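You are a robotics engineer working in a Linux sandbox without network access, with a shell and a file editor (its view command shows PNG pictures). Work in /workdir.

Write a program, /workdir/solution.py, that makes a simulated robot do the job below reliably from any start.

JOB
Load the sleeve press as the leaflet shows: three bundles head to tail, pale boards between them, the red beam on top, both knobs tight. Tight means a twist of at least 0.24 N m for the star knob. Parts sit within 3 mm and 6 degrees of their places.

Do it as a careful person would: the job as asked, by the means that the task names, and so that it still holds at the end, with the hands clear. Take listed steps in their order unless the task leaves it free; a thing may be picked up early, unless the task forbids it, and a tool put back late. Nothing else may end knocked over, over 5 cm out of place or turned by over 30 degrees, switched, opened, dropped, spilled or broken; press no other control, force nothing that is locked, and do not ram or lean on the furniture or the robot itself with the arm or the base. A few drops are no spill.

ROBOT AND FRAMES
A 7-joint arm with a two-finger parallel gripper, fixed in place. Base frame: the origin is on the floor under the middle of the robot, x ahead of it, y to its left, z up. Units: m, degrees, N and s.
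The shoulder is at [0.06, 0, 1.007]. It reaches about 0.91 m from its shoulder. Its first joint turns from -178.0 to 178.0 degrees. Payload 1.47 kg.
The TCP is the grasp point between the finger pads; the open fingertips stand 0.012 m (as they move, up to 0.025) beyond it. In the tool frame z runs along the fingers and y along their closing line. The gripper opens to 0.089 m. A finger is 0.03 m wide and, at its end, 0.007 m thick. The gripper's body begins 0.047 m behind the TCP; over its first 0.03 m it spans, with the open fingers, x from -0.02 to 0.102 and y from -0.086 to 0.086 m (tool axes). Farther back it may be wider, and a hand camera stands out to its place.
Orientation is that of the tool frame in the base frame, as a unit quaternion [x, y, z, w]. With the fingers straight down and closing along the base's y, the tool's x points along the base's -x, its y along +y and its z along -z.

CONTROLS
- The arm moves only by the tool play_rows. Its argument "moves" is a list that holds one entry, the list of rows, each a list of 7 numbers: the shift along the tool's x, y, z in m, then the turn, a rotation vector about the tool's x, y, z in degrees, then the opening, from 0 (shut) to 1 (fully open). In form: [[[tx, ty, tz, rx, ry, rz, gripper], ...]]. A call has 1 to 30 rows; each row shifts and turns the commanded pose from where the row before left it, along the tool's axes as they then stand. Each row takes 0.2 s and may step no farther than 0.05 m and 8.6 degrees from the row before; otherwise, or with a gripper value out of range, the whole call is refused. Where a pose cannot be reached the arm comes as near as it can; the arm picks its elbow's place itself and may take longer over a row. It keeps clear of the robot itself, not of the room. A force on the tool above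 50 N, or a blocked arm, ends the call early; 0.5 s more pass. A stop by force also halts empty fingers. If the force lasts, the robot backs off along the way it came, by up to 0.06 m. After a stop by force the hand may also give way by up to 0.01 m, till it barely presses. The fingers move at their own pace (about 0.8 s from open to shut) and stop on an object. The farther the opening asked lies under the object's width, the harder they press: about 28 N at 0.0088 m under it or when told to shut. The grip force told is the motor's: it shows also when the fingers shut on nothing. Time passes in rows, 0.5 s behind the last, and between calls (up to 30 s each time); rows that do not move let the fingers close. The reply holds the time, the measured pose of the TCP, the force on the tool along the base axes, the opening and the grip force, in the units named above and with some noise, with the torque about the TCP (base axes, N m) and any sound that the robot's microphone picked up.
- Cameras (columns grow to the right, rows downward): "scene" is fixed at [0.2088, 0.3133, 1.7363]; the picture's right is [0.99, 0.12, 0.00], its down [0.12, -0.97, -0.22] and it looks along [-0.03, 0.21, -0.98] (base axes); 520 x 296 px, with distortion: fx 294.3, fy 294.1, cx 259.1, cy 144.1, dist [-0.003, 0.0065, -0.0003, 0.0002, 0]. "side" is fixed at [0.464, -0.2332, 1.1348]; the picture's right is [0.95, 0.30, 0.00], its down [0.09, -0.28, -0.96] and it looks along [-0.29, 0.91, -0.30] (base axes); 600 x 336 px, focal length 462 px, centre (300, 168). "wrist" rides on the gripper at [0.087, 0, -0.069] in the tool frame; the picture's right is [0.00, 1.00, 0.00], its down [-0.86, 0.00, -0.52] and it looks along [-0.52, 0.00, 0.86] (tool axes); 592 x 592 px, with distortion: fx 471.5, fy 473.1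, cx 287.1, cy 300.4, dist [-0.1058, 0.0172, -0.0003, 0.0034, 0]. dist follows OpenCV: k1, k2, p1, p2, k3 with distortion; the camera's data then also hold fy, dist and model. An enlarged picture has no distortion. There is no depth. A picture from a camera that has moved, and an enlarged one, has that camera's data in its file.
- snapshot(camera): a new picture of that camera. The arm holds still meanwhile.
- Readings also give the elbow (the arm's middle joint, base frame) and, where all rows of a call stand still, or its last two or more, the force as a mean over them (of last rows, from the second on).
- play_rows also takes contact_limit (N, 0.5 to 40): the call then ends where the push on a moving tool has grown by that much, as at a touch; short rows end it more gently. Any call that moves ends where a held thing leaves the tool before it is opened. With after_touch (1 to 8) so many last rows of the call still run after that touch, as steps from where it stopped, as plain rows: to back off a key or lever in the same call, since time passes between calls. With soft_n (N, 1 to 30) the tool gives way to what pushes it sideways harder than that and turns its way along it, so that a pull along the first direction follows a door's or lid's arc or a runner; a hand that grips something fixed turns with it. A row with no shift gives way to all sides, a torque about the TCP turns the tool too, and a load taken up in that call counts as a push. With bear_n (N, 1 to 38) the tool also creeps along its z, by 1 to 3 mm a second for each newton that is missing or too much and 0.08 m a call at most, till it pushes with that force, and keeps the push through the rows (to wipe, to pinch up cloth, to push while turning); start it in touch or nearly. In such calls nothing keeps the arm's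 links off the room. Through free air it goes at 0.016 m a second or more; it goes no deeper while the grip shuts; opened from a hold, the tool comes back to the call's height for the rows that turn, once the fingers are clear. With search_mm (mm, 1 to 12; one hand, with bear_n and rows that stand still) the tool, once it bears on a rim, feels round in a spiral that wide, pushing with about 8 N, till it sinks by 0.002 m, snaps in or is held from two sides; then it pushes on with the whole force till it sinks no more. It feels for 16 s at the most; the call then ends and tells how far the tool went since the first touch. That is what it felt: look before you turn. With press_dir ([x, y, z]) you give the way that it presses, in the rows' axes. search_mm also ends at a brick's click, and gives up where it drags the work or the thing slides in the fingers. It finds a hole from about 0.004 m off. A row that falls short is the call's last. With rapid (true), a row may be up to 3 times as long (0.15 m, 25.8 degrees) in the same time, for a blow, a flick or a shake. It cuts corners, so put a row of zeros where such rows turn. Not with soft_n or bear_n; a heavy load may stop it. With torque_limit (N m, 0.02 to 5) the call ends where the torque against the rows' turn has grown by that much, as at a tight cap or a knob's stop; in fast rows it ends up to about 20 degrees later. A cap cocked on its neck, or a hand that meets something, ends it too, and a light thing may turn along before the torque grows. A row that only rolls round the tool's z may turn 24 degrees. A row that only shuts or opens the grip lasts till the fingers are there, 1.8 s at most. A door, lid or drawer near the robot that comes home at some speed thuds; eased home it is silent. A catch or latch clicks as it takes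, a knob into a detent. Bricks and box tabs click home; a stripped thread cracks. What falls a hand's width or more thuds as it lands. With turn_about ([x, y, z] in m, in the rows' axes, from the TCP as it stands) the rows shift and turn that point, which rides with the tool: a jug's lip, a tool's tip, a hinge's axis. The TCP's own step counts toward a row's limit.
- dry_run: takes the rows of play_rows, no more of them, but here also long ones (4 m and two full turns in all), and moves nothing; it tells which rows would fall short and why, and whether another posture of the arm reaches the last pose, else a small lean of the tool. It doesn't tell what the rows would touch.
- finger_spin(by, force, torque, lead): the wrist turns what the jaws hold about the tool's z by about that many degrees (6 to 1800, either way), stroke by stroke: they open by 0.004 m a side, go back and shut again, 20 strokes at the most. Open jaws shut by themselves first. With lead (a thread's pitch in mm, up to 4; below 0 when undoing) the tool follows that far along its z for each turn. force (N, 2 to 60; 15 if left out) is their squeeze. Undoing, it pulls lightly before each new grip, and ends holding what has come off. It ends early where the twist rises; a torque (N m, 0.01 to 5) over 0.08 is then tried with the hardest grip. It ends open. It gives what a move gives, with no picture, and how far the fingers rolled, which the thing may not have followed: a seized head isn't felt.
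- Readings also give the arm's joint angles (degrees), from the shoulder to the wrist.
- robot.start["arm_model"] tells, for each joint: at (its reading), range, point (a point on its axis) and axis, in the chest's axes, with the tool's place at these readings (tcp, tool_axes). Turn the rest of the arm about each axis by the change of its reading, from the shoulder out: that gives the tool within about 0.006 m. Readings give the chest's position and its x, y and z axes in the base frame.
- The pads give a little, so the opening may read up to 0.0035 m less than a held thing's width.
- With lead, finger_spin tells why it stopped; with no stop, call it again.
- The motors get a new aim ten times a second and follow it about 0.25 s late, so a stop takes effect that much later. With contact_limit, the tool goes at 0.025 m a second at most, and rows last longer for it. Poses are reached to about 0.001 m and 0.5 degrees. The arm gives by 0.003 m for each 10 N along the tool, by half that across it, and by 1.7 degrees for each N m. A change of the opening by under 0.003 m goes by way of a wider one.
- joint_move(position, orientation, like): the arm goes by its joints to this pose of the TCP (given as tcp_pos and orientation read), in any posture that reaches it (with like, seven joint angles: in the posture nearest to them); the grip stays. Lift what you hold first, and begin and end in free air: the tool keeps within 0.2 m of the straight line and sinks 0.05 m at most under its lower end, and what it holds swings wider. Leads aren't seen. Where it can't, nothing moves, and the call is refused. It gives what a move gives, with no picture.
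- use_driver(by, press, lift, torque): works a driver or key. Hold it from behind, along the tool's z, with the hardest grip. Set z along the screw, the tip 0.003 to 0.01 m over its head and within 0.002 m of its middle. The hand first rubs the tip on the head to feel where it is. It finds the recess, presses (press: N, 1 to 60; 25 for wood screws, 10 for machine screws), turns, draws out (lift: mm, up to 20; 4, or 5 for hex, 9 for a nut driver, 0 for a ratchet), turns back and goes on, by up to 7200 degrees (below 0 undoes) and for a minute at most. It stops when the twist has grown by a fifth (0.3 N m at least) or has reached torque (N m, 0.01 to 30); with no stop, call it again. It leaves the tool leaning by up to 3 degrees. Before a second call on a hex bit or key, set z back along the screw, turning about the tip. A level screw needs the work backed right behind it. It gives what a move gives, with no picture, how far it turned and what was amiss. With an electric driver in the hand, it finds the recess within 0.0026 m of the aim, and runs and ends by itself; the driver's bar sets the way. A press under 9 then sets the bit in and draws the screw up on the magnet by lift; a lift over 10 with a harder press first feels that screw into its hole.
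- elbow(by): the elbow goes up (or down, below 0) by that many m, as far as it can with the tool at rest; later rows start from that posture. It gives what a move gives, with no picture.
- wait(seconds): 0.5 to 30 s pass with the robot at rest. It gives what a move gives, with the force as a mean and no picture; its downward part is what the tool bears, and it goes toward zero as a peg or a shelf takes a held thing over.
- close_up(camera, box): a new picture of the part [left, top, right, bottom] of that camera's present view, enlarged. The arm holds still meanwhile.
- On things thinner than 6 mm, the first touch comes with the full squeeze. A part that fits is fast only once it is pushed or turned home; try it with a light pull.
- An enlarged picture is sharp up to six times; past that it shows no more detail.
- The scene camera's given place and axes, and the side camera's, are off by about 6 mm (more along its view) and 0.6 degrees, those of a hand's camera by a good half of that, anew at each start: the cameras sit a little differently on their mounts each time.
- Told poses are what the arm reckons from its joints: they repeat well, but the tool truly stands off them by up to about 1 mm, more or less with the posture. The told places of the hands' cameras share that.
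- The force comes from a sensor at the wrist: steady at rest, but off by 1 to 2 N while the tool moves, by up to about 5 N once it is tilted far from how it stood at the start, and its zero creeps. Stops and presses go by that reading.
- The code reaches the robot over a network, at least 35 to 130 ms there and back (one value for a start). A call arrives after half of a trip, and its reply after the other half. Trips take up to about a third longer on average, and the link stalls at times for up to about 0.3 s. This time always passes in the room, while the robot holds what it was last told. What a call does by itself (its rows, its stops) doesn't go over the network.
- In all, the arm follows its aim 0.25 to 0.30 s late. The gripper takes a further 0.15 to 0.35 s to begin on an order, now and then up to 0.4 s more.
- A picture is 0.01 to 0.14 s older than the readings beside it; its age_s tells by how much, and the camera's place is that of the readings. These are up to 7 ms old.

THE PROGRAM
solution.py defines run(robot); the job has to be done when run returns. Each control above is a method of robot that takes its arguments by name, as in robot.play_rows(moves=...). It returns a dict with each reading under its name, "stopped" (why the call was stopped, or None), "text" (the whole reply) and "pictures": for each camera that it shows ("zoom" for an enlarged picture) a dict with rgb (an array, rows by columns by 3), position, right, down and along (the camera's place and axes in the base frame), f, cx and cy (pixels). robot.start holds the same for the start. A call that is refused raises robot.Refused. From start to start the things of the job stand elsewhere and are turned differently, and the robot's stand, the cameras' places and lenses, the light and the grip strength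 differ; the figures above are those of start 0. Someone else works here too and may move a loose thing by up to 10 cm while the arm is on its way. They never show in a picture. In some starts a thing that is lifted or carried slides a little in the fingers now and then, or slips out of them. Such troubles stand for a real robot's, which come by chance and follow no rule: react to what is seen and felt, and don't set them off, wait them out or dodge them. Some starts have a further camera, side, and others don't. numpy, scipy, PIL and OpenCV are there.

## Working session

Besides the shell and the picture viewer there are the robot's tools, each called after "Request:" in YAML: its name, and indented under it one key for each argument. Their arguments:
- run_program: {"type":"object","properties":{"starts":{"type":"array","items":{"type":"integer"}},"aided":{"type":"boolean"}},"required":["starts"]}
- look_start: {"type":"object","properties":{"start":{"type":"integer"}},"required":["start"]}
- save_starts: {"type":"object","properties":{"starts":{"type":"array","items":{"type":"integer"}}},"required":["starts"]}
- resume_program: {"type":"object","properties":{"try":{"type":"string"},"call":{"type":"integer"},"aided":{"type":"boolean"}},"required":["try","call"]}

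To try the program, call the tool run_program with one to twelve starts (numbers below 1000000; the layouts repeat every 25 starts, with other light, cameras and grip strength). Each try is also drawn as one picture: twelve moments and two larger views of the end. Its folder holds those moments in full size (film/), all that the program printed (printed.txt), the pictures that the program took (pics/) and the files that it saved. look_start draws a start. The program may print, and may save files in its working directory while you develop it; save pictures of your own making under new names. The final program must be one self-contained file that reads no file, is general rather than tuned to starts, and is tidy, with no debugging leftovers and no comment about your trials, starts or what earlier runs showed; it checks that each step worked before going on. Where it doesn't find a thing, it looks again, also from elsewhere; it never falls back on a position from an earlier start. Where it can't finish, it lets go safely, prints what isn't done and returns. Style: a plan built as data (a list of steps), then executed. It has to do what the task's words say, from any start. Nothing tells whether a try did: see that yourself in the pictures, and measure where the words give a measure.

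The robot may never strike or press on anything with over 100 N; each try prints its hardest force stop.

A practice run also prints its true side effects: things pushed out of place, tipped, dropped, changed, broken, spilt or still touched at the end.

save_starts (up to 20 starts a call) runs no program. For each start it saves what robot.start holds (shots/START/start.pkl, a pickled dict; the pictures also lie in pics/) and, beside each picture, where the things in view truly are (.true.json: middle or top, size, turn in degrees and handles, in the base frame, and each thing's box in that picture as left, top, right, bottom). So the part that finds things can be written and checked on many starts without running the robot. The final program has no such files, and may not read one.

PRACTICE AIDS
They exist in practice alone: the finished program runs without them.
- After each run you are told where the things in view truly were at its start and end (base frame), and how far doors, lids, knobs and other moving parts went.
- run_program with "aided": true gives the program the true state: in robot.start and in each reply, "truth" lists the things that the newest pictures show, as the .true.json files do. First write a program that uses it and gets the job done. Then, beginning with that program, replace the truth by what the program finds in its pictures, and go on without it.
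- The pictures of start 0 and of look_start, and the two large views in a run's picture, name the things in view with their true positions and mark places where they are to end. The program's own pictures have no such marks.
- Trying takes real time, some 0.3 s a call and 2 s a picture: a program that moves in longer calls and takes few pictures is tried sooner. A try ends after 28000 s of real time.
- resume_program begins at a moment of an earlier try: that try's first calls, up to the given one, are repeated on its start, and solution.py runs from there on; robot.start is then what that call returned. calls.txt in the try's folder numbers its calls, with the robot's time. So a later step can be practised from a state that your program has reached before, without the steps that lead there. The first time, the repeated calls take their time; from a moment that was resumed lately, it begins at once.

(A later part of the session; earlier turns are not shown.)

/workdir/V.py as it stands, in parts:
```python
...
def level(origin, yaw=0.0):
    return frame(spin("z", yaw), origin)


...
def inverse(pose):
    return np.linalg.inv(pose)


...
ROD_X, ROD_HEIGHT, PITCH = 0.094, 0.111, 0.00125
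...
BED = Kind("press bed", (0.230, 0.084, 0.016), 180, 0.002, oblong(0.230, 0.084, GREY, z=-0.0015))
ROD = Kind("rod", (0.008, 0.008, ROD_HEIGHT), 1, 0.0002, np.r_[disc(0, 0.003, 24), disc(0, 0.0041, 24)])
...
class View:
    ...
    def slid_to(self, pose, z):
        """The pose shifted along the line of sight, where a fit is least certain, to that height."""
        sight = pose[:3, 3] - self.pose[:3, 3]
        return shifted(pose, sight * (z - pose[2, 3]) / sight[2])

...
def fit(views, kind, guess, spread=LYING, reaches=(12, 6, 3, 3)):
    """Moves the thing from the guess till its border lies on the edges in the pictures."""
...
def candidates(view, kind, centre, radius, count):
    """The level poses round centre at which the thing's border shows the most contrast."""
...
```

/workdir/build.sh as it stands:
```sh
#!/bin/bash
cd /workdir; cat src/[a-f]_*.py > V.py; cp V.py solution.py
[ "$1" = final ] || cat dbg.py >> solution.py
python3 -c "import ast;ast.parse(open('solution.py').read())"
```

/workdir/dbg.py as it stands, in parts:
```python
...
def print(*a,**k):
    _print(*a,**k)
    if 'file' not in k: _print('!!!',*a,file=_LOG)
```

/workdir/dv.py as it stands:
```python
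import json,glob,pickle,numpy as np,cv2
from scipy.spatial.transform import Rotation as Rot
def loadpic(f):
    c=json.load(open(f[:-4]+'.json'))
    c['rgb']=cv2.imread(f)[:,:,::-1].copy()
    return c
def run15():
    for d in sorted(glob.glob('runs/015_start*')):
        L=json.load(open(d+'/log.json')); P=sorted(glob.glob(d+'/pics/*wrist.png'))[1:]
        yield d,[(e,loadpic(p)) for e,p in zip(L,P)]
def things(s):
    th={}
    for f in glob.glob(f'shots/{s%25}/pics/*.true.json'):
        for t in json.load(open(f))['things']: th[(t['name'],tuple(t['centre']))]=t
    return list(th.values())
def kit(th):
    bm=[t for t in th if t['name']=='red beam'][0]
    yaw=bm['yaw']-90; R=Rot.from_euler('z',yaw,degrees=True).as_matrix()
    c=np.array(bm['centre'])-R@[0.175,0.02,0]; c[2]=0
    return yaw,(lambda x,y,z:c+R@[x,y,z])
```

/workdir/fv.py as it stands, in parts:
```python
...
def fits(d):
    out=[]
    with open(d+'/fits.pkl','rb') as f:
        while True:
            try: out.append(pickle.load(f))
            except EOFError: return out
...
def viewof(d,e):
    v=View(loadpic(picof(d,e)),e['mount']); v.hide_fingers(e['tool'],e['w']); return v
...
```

Request:
run_program:
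  starts: [3013,3014,3015,3016,3017,3018,3019,3020,3021,3022,3023,3024]

```text
start 3013: the program ran to its end; ended at 770 s after 276 calls; force stops 0; side effects: none; picture: runs/037_start3013/film.png
truly, at the start (base frame, m): yellow strapped bundle middle [0.019, 0.599, 0.762], turned -42.0 degrees; pale pressing board middle [0.087, 0.769, 0.767], turned 45.0 degrees; yellow strapped bundle middle [0.153, 0.465, 0.762], turned -47.0 degrees; pale pressing board middle [0.147, 0.709, 0.767], turned 45.0 degrees; yellow strapped bundle middle [0.288, 0.33, 0.762], turned -41.0 degrees; red beam middle [0.396, 0.46, 0.77], turned 45.0 degrees; star knob middle [0.435, 0.37, 0.762], turned -118.0 degrees; star knob middle [0.481, 0.424, 0.762], turned -45.0 degrees; iron press bed middle [0.258, 0.569, 0.816], turned -45.0 degrees; press kit board middle [0.237, 0.548, 0.751], turned -45.0 degrees
truly, at the end (base frame, m): yellow strapped bundle middle [0.259, 0.57, 0.778], turned -45.0 degrees; pale pressing board middle [0.259, 0.571, 0.823], turned 135.0 degrees; yellow strapped bundle middle [0.257, 0.57, 0.808], turned 135.0 degrees; pale pressing board middle [0.258, 0.57, 0.793], turned 135.0 degrees; yellow strapped bundle middle [0.258, 0.571, 0.838], turned -45.0 degrees; red beam middle [0.258, 0.571, 0.856], turned 135.0 degrees; star knob middle [0.325, 0.503, 0.875], turned -38.0 degrees; star knob middle [0.192, 0.636, 0.875], turned 64.0 degrees; iron press bed middle [0.258, 0.57, 0.816], turned -45.0 degrees; press kit board middle [0.237, 0.548, 0.751], turned -45.0 degrees; press leaflet middle [0.533, 0.709, 0.873], turned -39.0 degrees
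The press is loaded and both knobs are tight.

start 3014: the program ran to its end; ended at 846 s after 328 calls; force stops 0; side effects: none; picture: runs/037_start3014/film.png
truly, at the start (base frame, m): yellow strapped bundle middle [0.387, 0.46, 0.762], turned -87.0 degrees; pale pressing board middle [0.555, 0.532, 0.767], turned 0.0 degrees; yellow strapped bundle middle [0.387, 0.27, 0.762], turned -92.0 degrees; pale pressing board middle [0.555, 0.447, 0.767], turned 0.0 degrees; yellow strapped bundle middle [0.387, 0.08, 0.762], turned -86.0 degrees; red beam middle [0.555, 0.095, 0.77], turned 0.0 degrees; star knob middle [0.505, 0.01, 0.762], turned -90.0 degrees; star knob middle [0.59, 0.01, 0.762], turned -90.0 degrees; iron press bed middle [0.535, 0.27, 0.816], turned -90.0 degrees; press kit board middle [0.505, 0.27, 0.751], turned -90.0 degrees
truly, at the end (base frame, m): yellow strapped bundle middle [0.536, 0.271, 0.778], turned -90.0 degrees; pale pressing board middle [0.536, 0.27, 0.823], turned 90.0 degrees; yellow strapped bundle middle [0.536, 0.271, 0.808], turned 90.0 degrees; pale pressing board middle [0.535, 0.27, 0.793], turned 90.0 degrees; yellow strapped bundle middle [0.536, 0.271, 0.838], turned -90.0 degrees; red beam middle [0.536, 0.271, 0.856], turned 90.0 degrees; star knob middle [0.535, 0.176, 0.875], turned -10.0 degrees; star knob middle [0.535, 0.364, 0.875], turned 24.0 degrees; iron press bed middle [0.535, 0.27, 0.816], turned -90.0 degrees; press kit board middle [0.505, 0.27, 0.751], turned -90.0 degrees; press leaflet middle [0.852, 0.344, 0.873], turned -87.0 degrees
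lay the first board: the part slipped out of the fingers
lay the third bundle, wide end to the right: the part slipped out of the fingers
The press is loaded and both knobs are tight.

start 3015: the program ran to its end; ended at 761 s after 260 calls; force stops 0; side effects: none; picture: runs/037_start3015/film.png
truly, at the start (base frame, m): yellow strapped bundle middle [0.09, 0.599, 0.762], turned -42.0 degrees; pale pressing board middle [0.158, 0.769, 0.767], turned 45.0 degrees; yellow strapped bundle middle [0.224, 0.465, 0.762], turned -47.0 degrees; pale pressing board middle [0.218, 0.709, 0.767], turned 45.0 degrees; yellow strapped bundle middle [0.359, 0.33, 0.762], turned -41.0 degrees; red beam middle [0.467, 0.46, 0.77], turned 45.0 degrees; star knob middle [0.465, 0.365, 0.762], turned -78.0 degrees; star knob middle [0.544, 0.416, 0.762], turned -54.0 degrees; press kit board middle [0.308, 0.548, 0.751], turned -45.0 degrees; iron press bed middle [0.329, 0.569, 0.816], turned -45.0 degrees
truly, at the end (base frame, m): yellow strapped bundle middle [0.329, 0.571, 0.778], turned -45.0 degrees; pale pressing board middle [0.329, 0.571, 0.823], turned 135.0 degrees; yellow strapped bundle middle [0.329, 0.57, 0.808], turned 135.0 degrees; pale pressing board middle [0.33, 0.57, 0.793], turned 135.0 degrees; yellow strapped bundle middle [0.329, 0.57, 0.838], turned -45.0 degrees; red beam middle [0.329, 0.57, 0.856], turned 135.0 degrees; star knob middle [0.263, 0.636, 0.875], turned 24.0 degrees; star knob middle [0.396, 0.503, 0.875], turned 27.0 degrees; iron press bed middle [0.329, 0.57, 0.816], turned -45.0 degrees; press kit board middle [0.308, 0.548, 0.751], turned -45.0 degrees; press leaflet middle [0.536, 0.759, 0.873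], turned -39.0 degrees
The press is loaded and both knobs are tight.

start 3016: the program ran to its end; ended at 733 s after 257 calls; force stops 0; side effects: none; picture: runs/037_start3016/film.png
truly, at the start (base frame, m): yellow strapped bundle middle [0.064, 0.6, 0.762], turned -52.0 degrees; pale pressing board middle [0.158, 0.769, 0.767], turned 45.0 degrees; yellow strapped bundle middle [0.224, 0.465, 0.762], turned -47.0 degrees; pale pressing board middle [0.218, 0.709, 0.767], turned 45.0 degrees; yellow strapped bundle middle [0.359, 0.33, 0.762], turned -41.0 degrees; red beam middle [0.467, 0.46, 0.77], turned 45.0 degrees; star knob middle [0.491, 0.364, 0.762], turned -45.0 degrees; star knob middle [0.535, 0.425, 0.762], turned -22.0 degrees
truly, at the end (base frame, m): yellow strapped bundle middle [0.329, 0.57, 0.778], turned -45.0 degrees; pale pressing board middle [0.329, 0.57, 0.823], turned 135.0 degrees; yellow strapped bundle middle [0.328, 0.569, 0.808], turned 135.0 degrees; pale pressing board middle [0.329, 0.57, 0.793], turned 135.0 degrees; yellow strapped bundle middle [0.329, 0.571, 0.838], turned -45.0 degrees; red beam middle [0.329, 0.57, 0.857], turned 135.0 degrees; star knob middle [0.395, 0.503, 0.875], turned 40.0 degrees; star knob middle [0.263, 0.636, 0.875], turned 104.0 degrees; iron press bed middle [0.329, 0.57, 0.816], turned -45.0 degrees; press kit board middle [0.308, 0.548, 0.751], turned -45.0 degrees; press leaflet middle [0.593, 0.755, 0.873], turned -49.0 degrees
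The press is loaded and both knobs are tight.

start 3017: the program ran to its end; ended at 731 s after 261 calls; force stops 0; side effects: none; picture: runs/037_start3017/film.png
truly, at the start (base frame, m): yellow strapped bundle middle [0.054, 0.634, 0.762], turned -42.0 degrees; pale pressing board middle [0.122, 0.804, 0.767], turned 45.0 degrees; yellow strapped bundle middle [0.189, 0.5, 0.762], turned -47.0 degrees; pale pressing board middle [0.182, 0.744, 0.767], turned 45.0 degrees; yellow strapped bundle middle [0.332, 0.355, 0.762], turned -56.0 degrees; red beam middle [0.431, 0.495, 0.77], turned 45.0 degrees; star knob middle [0.456, 0.4, 0.762], turned -45.0 degrees; star knob middle [0.501, 0.456, 0.762], turned 58.0 degrees; press kit board middle [0.272, 0.583, 0.751], turned -45.0 degrees; iron press bed middle [0.293, 0.605, 0.816], turned -45.0 degrees
truly, at the end (base frame, m): yellow strapped bundle middle [0.294, 0.605, 0.778], turned -45.0 degrees; pale pressing board middle [0.294, 0.605, 0.823], turned 135.0 degrees; yellow strapped bundle middle [0.293, 0.605, 0.808], turned 135.0 degrees; pale pressing board middle [0.293, 0.605, 0.793], turned 135.0 degrees; yellow strapped bundle middle [0.294, 0.607, 0.838], turned -45.0 degrees; red beam middle [0.294, 0.606, 0.857], turned 135.0 degrees; star knob middle [0.36, 0.539, 0.875], turned 45.0 degrees; star knob middle [0.227, 0.671, 0.875], turned 175.0 degrees; iron press bed middle [0.294, 0.605, 0.816], turned -45.0 degrees; press kit board middle [0.272, 0.584, 0.751], turned -45.0 degrees; press leaflet middle [0.56, 0.73, 0.873], turned -47.0 degrees
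The press is loaded and both knobs are tight.

start 3018: the program ran to its end; ended at 779 s after 287 calls; force stops 0; side effects: none; picture: runs/037_start3018/film.png
truly, at the start (base frame, m): yellow strapped bundle middle [-0.016, 0.564, 0.762], turned -42.0 degrees; pale pressing board middle [0.052, 0.733, 0.767], turned 45.0 degrees; yellow strapped bundle middle [0.165, 0.405, 0.762], turned 45.0 degrees; pale pressing board middle [0.112, 0.673, 0.767], turned 45.0 degrees; yellow strapped bundle middle [0.252, 0.295, 0.762], turned -41.0 degrees; red beam middle [0.361, 0.424, 0.77], turned 45.0 degrees; star knob middle [0.372, 0.321, 0.762], turned 162.0 degrees; star knob middle [0.445, 0.389, 0.762], turned -45.0 degrees; press kit board middle [0.202, 0.513, 0.751], turned -45.0 degrees; iron press bed middle [0.223, 0.534, 0.816], turned -45.0 degrees
truly, at the end (base frame, m): yellow strapped bundle middle [0.223, 0.535, 0.778], turned -45.0 degrees; pale pressing board middle [0.223, 0.535, 0.823], turned 135.0 degrees; yellow strapped bundle middle [0.222, 0.535, 0.808], turned 135.0 degrees; pale pressing board middle [0.223, 0.535, 0.793], turned 135.0 degrees; yellow strapped bundle middle [0.223, 0.535, 0.838], turned -45.0 degrees; red beam middle [0.223, 0.535, 0.856], turned 135.0 degrees; star knob middle [0.289, 0.468, 0.875], turned -105.0 degrees; star knob middle [0.156, 0.601, 0.875], turned 79.0 degrees; iron press bed middle [0.223, 0.534, 0.816], turned -45.0 degrees; press kit board middle [0.202, 0.513, 0.751], turned -45.0 degrees; press leaflet middle [0.498, 0.693, 0.873], turned -39.0 degrees
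set a knob on the left rod: the knob isn't seen as it was
The press is loaded and both knobs are tight.

start 3019: the program ran to its end; ended at 734 s after 261 calls; force stops 0; side effects: none; picture: runs/037_start3019/film.png
truly, at the start (base frame, m): yellow strapped bundle middle [0.054, 0.564, 0.762], turned -42.0 degrees; pale pressing board middle [0.122, 0.733, 0.767], turned 45.0 degrees; yellow strapped bundle middle [0.189, 0.429, 0.762], turned -47.0 degrees; pale pressing board middle [0.182, 0.673, 0.767], turned 45.0 degrees; yellow strapped bundle middle [0.323, 0.295, 0.762], turned -41.0 degrees; red beam middle [0.431, 0.424, 0.77], turned 45.0 degrees; star knob middle [0.456, 0.329, 0.762], turned -45.0 degrees; star knob middle [0.506, 0.372, 0.762], turned -148.0 degrees
truly, at the end (base frame, m): yellow strapped bundle middle [0.295, 0.535, 0.778], turned -45.0 degrees; pale pressing board middle [0.294, 0.536, 0.823], turned 135.0 degrees; yellow strapped bundle middle [0.294, 0.534, 0.808], turned 135.0 degrees; pale pressing board middle [0.293, 0.535, 0.793], turned 135.0 degrees; yellow strapped bundle middle [0.293, 0.535, 0.838], turned -45.0 degrees; red beam middle [0.294, 0.535, 0.856], turned 135.0 degrees; star knob middle [0.227, 0.601, 0.875], turned 59.0 degrees; star knob middle [0.36, 0.468, 0.875], turned -72.0 degrees; iron press bed middle [0.294, 0.534, 0.816], turned -45.0 degrees; press kit board middle [0.272, 0.513, 0.751], turned -45.0 degrees; press leaflet middle [0.524, 0.725, 0.873], turned -54.0 degrees
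The press is loaded and both knobs are tight.

start 3020: the program ran to its end; ended at 822 s after 325 calls; force stops 0; side effects: none; picture: runs/037_start3020/film.png
truly, at the start (base frame, m): yellow strapped bundle middle [0.387, 0.41, 0.762], turned -87.0 degrees; pale pressing board middle [0.555, 0.482, 0.767], turned 0.0 degrees; yellow strapped bundle middle [0.397, 0.217, 0.762], turned -154.0 degrees; pale pressing board middle [0.555, 0.397, 0.767], turned 0.0 degrees; yellow strapped bundle middle [0.387, 0.03, 0.762], turned -86.0 degrees; red beam middle [0.555, 0.045, 0.77], turned 0.0 degrees; star knob middle [0.505, -0.04, 0.762], turned -90.0 degrees; star knob middle [0.59, -0.04, 0.762], turned -90.0 degrees; iron press bed middle [0.535, 0.22, 0.816], turned -90.0 degrees; press kit board middle [0.505, 0.22, 0.751], turned -90.0 degrees; press leaflet middle [0.817, 0.131, 0.873], turned -93.0 degrees
truly, at the end (base frame, m): yellow strapped bundle middle [0.536, 0.221, 0.778], turned -90.0 degrees; pale pressing board middle [0.535, 0.22, 0.823], turned 90.0 degrees; yellow strapped bundle middle [0.535, 0.221, 0.808], turned 90.0 degrees; pale pressing board middle [0.536, 0.221, 0.793], turned 90.0 degrees; yellow strapped bundle middle [0.536, 0.221, 0.838], turned -90.0 degrees; red beam middle [0.535, 0.221, 0.856], turned 90.0 degrees; star knob middle [0.535, 0.126, 0.875], turned -10.0 degrees; star knob middle [0.535, 0.314, 0.875], turned 38.0 degrees; iron press bed middle [0.535, 0.22, 0.816], turned -90.0 degrees; press kit board middle [0.505, 0.22, 0.751], turned -90.0 degrees; press leaflet middle [0.817, 0.131, 0.873], turned -93.0 degrees
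lay the first bundle, wide end to the right: the part slipped out of the fingers
The press is loaded and both knobs are tight.

start 3021: the program ran to its end; ended at 789 s after 288 calls; force stops 0; side effects: none; picture: runs/037_start3021/film.png
truly, at the start (base frame, m): yellow strapped bundle middle [0.161, 0.599, 0.762], turned -42.0 degrees; pale pressing board middle [0.228, 0.769, 0.767], turned 45.0 degrees; yellow strapped bundle middle [0.295, 0.465, 0.762], turned -47.0 degrees; pale pressing board middle [0.289, 0.709, 0.767], turned 45.0 degrees; yellow strapped bundle middle [0.429, 0.33, 0.762], turned -41.0 degrees; red beam middle [0.537, 0.46, 0.77], turned 45.0 degrees; star knob middle [0.562, 0.364, 0.762], turned -45.0 degrees; star knob middle [0.622, 0.424, 0.762], turned -45.0 degrees; press kit board middle [0.378, 0.548, 0.751], turned -45.0 degrees; iron press bed middle [0.4, 0.569, 0.816], turned -45.0 degrees
truly, at the end (base frame, m): yellow strapped bundle middle [0.401, 0.57, 0.778], turned -45.0 degrees; pale pressing board middle [0.4, 0.57, 0.823], turned 135.0 degrees; yellow strapped bundle middle [0.399, 0.57, 0.808], turned 135.0 degrees; pale pressing board middle [0.4, 0.571, 0.793], turned 135.0 degrees; yellow strapped bundle middle [0.399, 0.571, 0.838], turned -45.0 degrees; red beam middle [0.4, 0.57, 0.856], turned 135.0 degrees; star knob middle [0.334, 0.636, 0.875], turned 71.0 degrees; star knob middle [0.466, 0.503, 0.875], turned 17.0 degrees; iron press bed middle [0.4, 0.57, 0.816], turned -45.0 degrees; press kit board middle [0.378, 0.548, 0.751], turned -45.0 degrees; press leaflet middle [0.625, 0.769, 0.873], turned -34.0 degrees
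lay the second bundle, wide end to the left: the part slipped out of the fingers
The press is loaded and both knobs are tight.

start 3022: the program ran to its end; ended at 1112 s after 437 calls; force stops 0; side effects: none; picture: runs/037_start3022/film.png
truly, at the start (base frame, m): yellow strapped bundle middle [0.09, 0.599, 0.762], turned -42.0 degrees; pale pressing board middle [0.158, 0.769, 0.767], turned 45.0 degrees; yellow strapped bundle middle [0.224, 0.465, 0.762], turned -47.0 degrees; pale pressing board middle [0.218, 0.709, 0.767], turned 45.0 degrees; yellow strapped bundle middle [0.359, 0.33, 0.762], turned -41.0 degrees; red beam middle [0.467, 0.46, 0.77], turned 45.0 degrees; star knob middle [0.491, 0.364, 0.762], turned -45.0 degrees; star knob middle [0.552, 0.424, 0.762], turned -45.0 degrees
truly, at the end (base frame, m): yellow strapped bundle middle [0.329, 0.57, 0.778], turned -45.0 degrees; pale pressing board middle [0.328, 0.57, 0.823], turned 136.0 degrees; yellow strapped bundle middle [0.327, 0.569, 0.808], turned 135.0 degrees; pale pressing board middle [0.329, 0.57, 0.793], turned 135.0 degrees; yellow strapped bundle middle [0.329, 0.57, 0.838], turned -44.0 degrees; red beam middle [0.328, 0.57, 0.857], turned 135.0 degrees; star knob middle [0.395, 0.503, 0.875], turned 108.0 degrees; star knob middle [0.262, 0.635, 0.875], turned 80.0 degrees; iron press bed middle [0.328, 0.569, 0.816], turned -45.0 degrees; press kit board middle [0.308, 0.548, 0.751], turned -45.0 degrees; press leaflet middle [0.522, 0.784, 0.873], turned -37.0 degrees
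lay the first bundle, wide end to the right: the bundle isn't seen as it was
lay the first bundle, wide end to the right: the part slipped out of the fingers
lay the first bundle, wide end to the right: the part slipped out of the fingers
lay the first bundle, wide end to the right: the part slipped out of the fingers
lay the second bundle, wide end to the left: the part slipped out of the fingers
set a knob on the left rod: the part slipped out of the fingers
set a knob on the right rod: the part slipped out of the fingers
The press is loaded and both knobs are tight.

start 3023: the program ran to its end; ended at 774 s after 290 calls; force stops 0; side effects: none; picture: runs/037_start3023/film.png
truly, at the start (base frame, m): yellow strapped bundle middle [0.019, 0.599, 0.762], turned -42.0 degrees; pale pressing board middle [0.087, 0.769, 0.767], turned 45.0 degrees; yellow strapped bundle middle [0.153, 0.465, 0.762], turned -47.0 degrees; pale pressing board middle [0.147, 0.709, 0.767], turned 45.0 degrees; yellow strapped bundle middle [0.288, 0.33, 0.762], turned -41.0 degrees; red beam middle [0.396, 0.46, 0.77], turned 45.0 degrees; star knob middle [0.421, 0.364, 0.762], turned -45.0 degrees; star knob middle [0.481, 0.424, 0.762], turned -45.0 degrees
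truly, at the end (base frame, m): yellow strapped bundle middle [0.259, 0.57, 0.778], turned -45.0 degrees; pale pressing board middle [0.259, 0.57, 0.823], turned 135.0 degrees; yellow strapped bundle middle [0.258, 0.57, 0.808], turned 135.0 degrees; pale pressing board middle [0.258, 0.57, 0.793], turned 135.0 degrees; yellow strapped bundle middle [0.259, 0.571, 0.838], turned -45.0 degrees; red beam middle [0.259, 0.571, 0.856], turned 135.0 degrees; star knob middle [0.192, 0.636, 0.875], turned 61.0 degrees; star knob middle [0.325, 0.503, 0.875], turned 32.0 degrees; iron press bed middle [0.258, 0.57, 0.816], turned -45.0 degrees; press kit board middle [0.237, 0.548, 0.751], turned -45.0 degrees; press leaflet middle [0.459, 0.81, 0.873], turned -47.0 degrees
set a knob on the left rod: the knob isn't seen as it was
The press is loaded and both knobs are tight.

start 3024: the program ran to its end; ended at 750 s after 276 calls; force stops 0; side effects: none; picture: runs/037_start3024/film.png
truly, at the start (base frame, m): yellow strapped bundle middle [0.054, 0.634, 0.762], turned -42.0 degrees; pale pressing board middle [0.122, 0.804, 0.767], turned 45.0 degrees; yellow strapped bundle middle [0.177, 0.51, 0.762], turned 15.0 degrees; pale pressing board middle [0.182, 0.744, 0.767], turned 45.0 degrees; yellow strapped bundle middle [0.323, 0.366, 0.762], turned -41.0 degrees; red beam middle [0.431, 0.495, 0.77], turned 45.0 degrees; star knob middle [0.456, 0.4, 0.762], turned -45.0 degrees; star knob middle [0.516, 0.46, 0.762], turned -45.0 degrees
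truly, at the end (base frame, m): yellow strapped bundle middle [0.294, 0.606, 0.778], turned -45.0 degrees; pale pressing board middle [0.293, 0.605, 0.823], turned 135.0 degrees; yellow strapped bundle middle [0.293, 0.605, 0.808], turned 135.0 degrees; pale pressing board middle [0.294, 0.606, 0.793], turned 135.0 degrees; yellow strapped bundle middle [0.294, 0.606, 0.838], turned -45.0 degrees; red beam middle [0.293, 0.606, 0.856], turned 135.0 degrees; star knob middle [0.227, 0.671, 0.875], turned 69.0 degrees; star knob middle [0.36, 0.538, 0.875], turned 31.0 degrees; iron press bed middle [0.294, 0.605, 0.816], turned -45.0 degrees; press kit board middle [0.272, 0.583, 0.751], turned -45.0 degrees; press leaflet middle [0.57, 0.747, 0.873], turned -36.0 degrees
The press is loaded and both knobs are tight.
```

```bash
cd /workdir && cat > t33.py <<'EOF'
import numpy as np,re,glob
# start: bed xy, bundle1, bundle2, bundle3 (true, mm), from the run replies
D="""3000 294 605 294 605 293 606 294 606
3001 585 320 586 321 585 321 586 322
3002 535 320 536 321 535 321 536 321
3003 223 534 224 535 224 536 223 535
3004 535 270 536 270 536 271 536 271
3005 329 499 329 500 328 500 329 500
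3006 258 569 259 570 259 570 259 571
3007 364 605 365 606 364 605 364 606
3008 364 605 365 606 365 605 365 606
3009 364 534 365 534 364 535 364 535
3010 329 499 330 500 329 499 329 500
3011 223 534 223 535 223 534 223 535
3013 258 569 259 570 257 570 258 571
3014 535 270 536 271 536 271 536 271
3015 329 569 329 571 329 570 329 570
3016 329 569 329 570 328 569 329 571
3017 293 605 294 605 293 605 294 607
3018 223 534 223 535 222 535 223 535
3019 294 534 295 535 294 534 293 535
3020 535 220 536 221 535 221 536 221
3021 400 569 401 570 399 570 399 571
3022 329 569 329 570 327 569 329 570
3023 258 569 259 570 258 570 259 571
3024 294 605 294 606 293 605 294 606"""
O=[];M=[];P=[]
for l in D.split('\n'):
    n,*v=map(int,l.split()); v=np.reshape(v,(4,2)).astype(float)
    a=np.radians(0 if v[0,0]>500 else 45); R=np.array([[np.cos(a),-np.sin(a)],[np.sin(a),np.cos(a)]])
    bed=R.T@v[0]; bed=np.round((bed-(35,20))/50)*50+(35,20)
    o=(v[1:]@R-bed); O.append(np.c_[-o[:,1],o[:,0]])
    L=open(glob.glob(f'runs/03[67]_start{n}/dbg.txt')[0]).read().split('\n')
    m=[re.search(r'\[(\S+) (\S+) ',l).groups() for i,l in enumerate(L[:-1]) if l.startswith('> follow bundle') and L[i+1].startswith('=====')]
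    M.append(np.float64(m) if len(m)==3 else np.full((3,2),np.nan))
    p=[l for l in L if l.startswith('> measure_press')][-1]; p=np.float64(re.search(r'press \[\s*(\S+)\s+(\S+)',p).groups())@R-bed; P.append([-p[1],p[0]])
O=np.array(O);M=np.array(M);P=np.array(P)
np.set_printoptions(precision=2,suppress=True)
print('true offset X,Y per layer: mean\n',O.mean(0),'\nsd\n',O.std(0),'\nlargest',np.sort(np.linalg.norm(O,axis=2).ravel())[-6:])
print('measured after placing: mean\n',np.nanmean(M,0),'\nsd\n',np.nanstd(M,0))
print('true - measured mean\n',np.nanmean(O-M,0),'\nsd\n',np.nanstd(O-M,0))
print('press estimate - truth',P.mean(0),P.std(0))
EOF
python3 t33.py
```

```text
true offset X,Y per layer: mean
 [[-0.33  1.18]
 [-0.7   0.38]
 [-0.91  1.15]] 
sd
 [[0.5  0.37]
 [0.52 0.7 ]
 [0.38 0.4 ]] 
largest [1.92 2.   2.   2.24 2.48 2.49]
measured after placing: mean
 [[-0.02  0.39]
 [-0.19  0.27]
 [-0.15  0.38]] 
sd
 [[0.32 0.32]
 [0.37 0.41]
 [0.42 0.33]]
true - measured mean
 [[-0.31  0.79]
 [-0.5   0.1 ]
 [-0.76  0.77]] 
sd
 [[0.4  0.27]
 [0.34 0.51]
 [0.33 0.39]]
press estimate - truth [0.14 0.05] [0.46 0.7 ]
```

```bash
cd /workdir && cat fv.py | head -40; ls runs/037_start3013/pics | head -8; grep -n -B3 -A1 'follow bundle' runs/037_start3013/dbg.txt | sed -n 14,24p | cut -c1-200
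```

```text
"""python3 fv.py RUN i j k ... : overlay of logged fits"""
import sys,pickle
from dv import *
from V import *
from t1 import overlay,grid
KINDS={k.name:k for k in (BED,BUNDLE,BOARD,BEAM,KNOB,ROD)}
def fits(d):
    out=[]
    with open(d+'/fits.pkl','rb') as f:
        while True:
            try: out.append(pickle.load(f))
            except EOFError: return out
_C={}
def picof(d,e):
    if d not in _C: _C[d]=[(f,np.array(json.load(open(f))['position'])) for f in sorted(glob.glob(d+'/pics/*wrist.json'))]
    f=min(_C[d],key=lambda a:np.linalg.norm(a[1]-e['told'][:3,3]))[0]
    return f[:-5]+'.png'
def viewof(d,e):
    v=View(loadpic(picof(d,e)),e['mount']); v.hide_fingers(e['tool'],e['w']); return v
if __name__=='__main__':
    d=glob.glob('runs/'+sys.argv[1]+'*')[0]; F={e['i']:e for e in fits(d)}
    ims=[overlay(viewof(d,F[int(i)]),[(KINDS[F[int(i)]['kind']],F[int(i)]['pose'])]) for i in sys.argv[2:]]
    grid(ims,min(3,len(ims)),'/tmp/m.png')
000_scene.json
000_scene.png
000_side.json
000_side.png
000_wrist.json
000_wrist.png
001_scene.json
001_scene.png
61:> follow bundle [-189.1 -148.3 4.0 | 3.0 p0.0 r0.0] off 0.3
62-  48 t92 grip<close_on<pick 2  [-184.7 -148.1 13.0 | h-177.1 t12.7] w45.6 F[-0.1, 0.0, -0.2] J[73, 35, 20, 107, -4, 31, -46] S0.482 
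--
83-  62 t114 move<let_go<add_layer 5  [4.7 1.4 59.3 | h-179.8 t13.1] w59.1 F[0.2, 0.0, -0.4] J[53, 32, 16, 101, 5, 43, -72] S0.505 
84-  63 t115 move<rise_to<add_layer 6  [4.9 1.6 157.0 | h-179.9 t13.0] w59.1 F[0.3, 0.1, -0.3] J[51, 24, 18, 95, 5, 56, -70] S0.525 
85-  64 snapshot wrist [ 86.8  -0.9 -68.8]
86:    fit#9 follow bundle [-0.5 0.1 20.6 | 0.3 p-0.1 r0.3] 1.00/0.92
87:> follow bundle [-0.3 0.1 20.0 | 0.3 p0.0 r0.0] off 1.3
88-===== lay the first board
--
136-  94 t164 move<travel<travel 29  [-3.8 -147.9 157.0 | h-1.8 t13.1] w62.4 F[0.4, -0.1, 0.0] J[75, 10, 9, 111, -12, 68, 136] S0.467 
```

```bash
cd /workdir && cat > t34.py <<'EOF'
from fv import *
out={0:[],1:[],2:[]}; rods=[]
for d in sorted(glob.glob('runs/03[67]_*')):
    F=fits(d)
    for e in F:
        if e['n']=='follow' and e['kind']=='bundle':
            p=(inverse(e['press'])@e['pose'])[:3,3]; t=(inverse(e['press'])@e['tool'])[:3,3]
            if np.hypot(*p[:2])<.004 and t[2]>.15:
                k=int(round((p[2]-.02)/.03)); v=viewof(d,e); P=e['press']
                s=fit([v],BED,P); b=(inverse(P)@v.slid_to(s.pose,P[2,3]))[:3,3]*1000
                r=[]
                for x in (-ROD_X,ROD_X):
                    top=P@level((x,0,ROD_HEIGHT)); c=candidates(v,ROD,top[:3,3],.004,1)
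                    r+=list((inverse(top)@c[0])[:2,3]*1000) if c else [np.nan]*2
                out[k].append([*b[:2],s.match,*r])
np.set_printoptions(precision=2,suppress=True)
for k,v in out.items(): print(k,len(v),'bed xy, match, left rod xy, right rod xy',np.nanmedian(v,0),np.nanstd(v,0))
EOF
python3 t34.py 2>&1 | grep -v Warn; python3 fv.py 037_start3013 9
```

```text
0 24 bed xy, match, left rod xy, right rod xy [-0.28  0.05  0.89 -0.14 -0.    0.99  0.14] [0.29 0.14 0.01 0.21 0.16 0.28 0.  ]
1 24 bed xy, match, left rod xy, right rod xy [-2.62  0.02  0.51 -0.14 -0.    0.99 -0.42] [1.71 0.22 0.09 0.23 0.41 0.   0.  ]
2 24 bed xy, match, left rod xy, right rod xy [ 0.09  0.16  0.08 -0.28 -0.    0.85  0.14] [0.51 0.13 0.02 0.18 0.13 0.14 0.  ]
```

View /tmp/m.png

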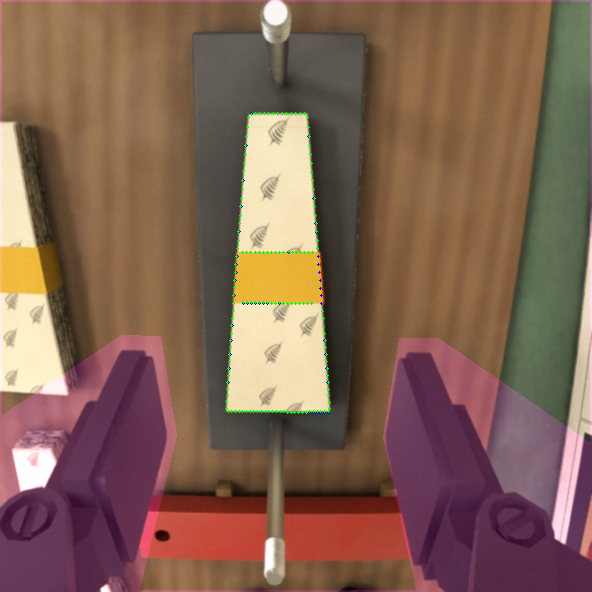

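```bash
cd /workdir && python3 sm.py 037 | grep -E '^##|spins' | paste - - | cut -c1-140; grep -l plan_push runs/03[67]*/dbg.txt; grep -h 'hardest\|force stop' runs/037_start3022/printed.txt | head -3
./build.sh final && awk 'length>120' solution.py; python3 - <<'EOF'
import ast,re
s=open('/workdir/solution.py').read(); t=ast.parse(s)
names=[]
for n in ast.walk(t):
    if isinstance(n,(ast.FunctionDef,ast.ClassDef)): names.append(n.name)
    if isinstance(n,(ast.Import,ast.ImportFrom)): names+=[a.asname or a.name for a in n.names]
for n in t.body:
    if isinstance(n,ast.Assign): names+=[x.id for tg in n.targets for x in ast.walk(tg) if isinstance(x,ast.Name)]
print('unused:',[n for n in set(names) if len(re.findall(r'\b'+n+r'\b',s))<2])
print('lines',s.count('\n'),'| prints',len(re.findall(r'print\(',s)),'| file/truth use:',re.findall(r'open\(|truth|pickle|import os|\.load\(',s))
print([l.strip() for l in s.split('\n') if re.search(r'(?i)\b(debug|todo|earlier run|practice|layout|start \d)',l)])
EOF
```

```text
## runs/037_start3013	 spins L1060 L754 R1060 R754 R263:A L237:A R29:A L0:A
## runs/037_start3014	 spins L1060 L754 R1060 R754 R263:A L255:A R0:A L1:A
## runs/037_start3015	 spins L1060 L754 R1060 R754 R262:A L223:A R0:A L1:A
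## runs/037_start3016	 spins L1060 L754 R1060 R754 R289:A L264:A R0:A L1:A
## runs/037_start3017	 spins L1060 L754 R1070 R744 R264:A L239:A R1:A L1:A
## runs/037_start3018	 spins L1081 L733 R1050 R764 R279:A L214:A R1:A L1:A
## runs/037_start3019	 spins L1060 L754 R1060 R754 R263:A L236:A R0:A L1:A
## runs/037_start3020	 spins L1060 L754 R1050 R764 R283:A L261:A R0:A L0:A
## runs/037_start3021	 spins L1060 L754 R1070 R744 R290:A L277:A R17:A L1:A
## runs/037_start3022	 spins L1060 L754 R1070 R744 R288:A L237:A R1:A L1:A
## runs/037_start3023	 spins L1070 L744 R1060 R754 R263:A L254:A R14:A L1:A
## runs/037_start3024	 spins L1060 L754 R1060 R754 R263:A L254:A R1:A L20:A
unused: []
lines 1651 | prints 4 | file/truth use: []
[]
```

```bash
cd /workdir && cp -r src src_bak8 && cp solution.py /tmp/final_038.py && md5sum solution.py
```

```text
e3c8a797e9f7a39588302540691e03d3  solution.py
```

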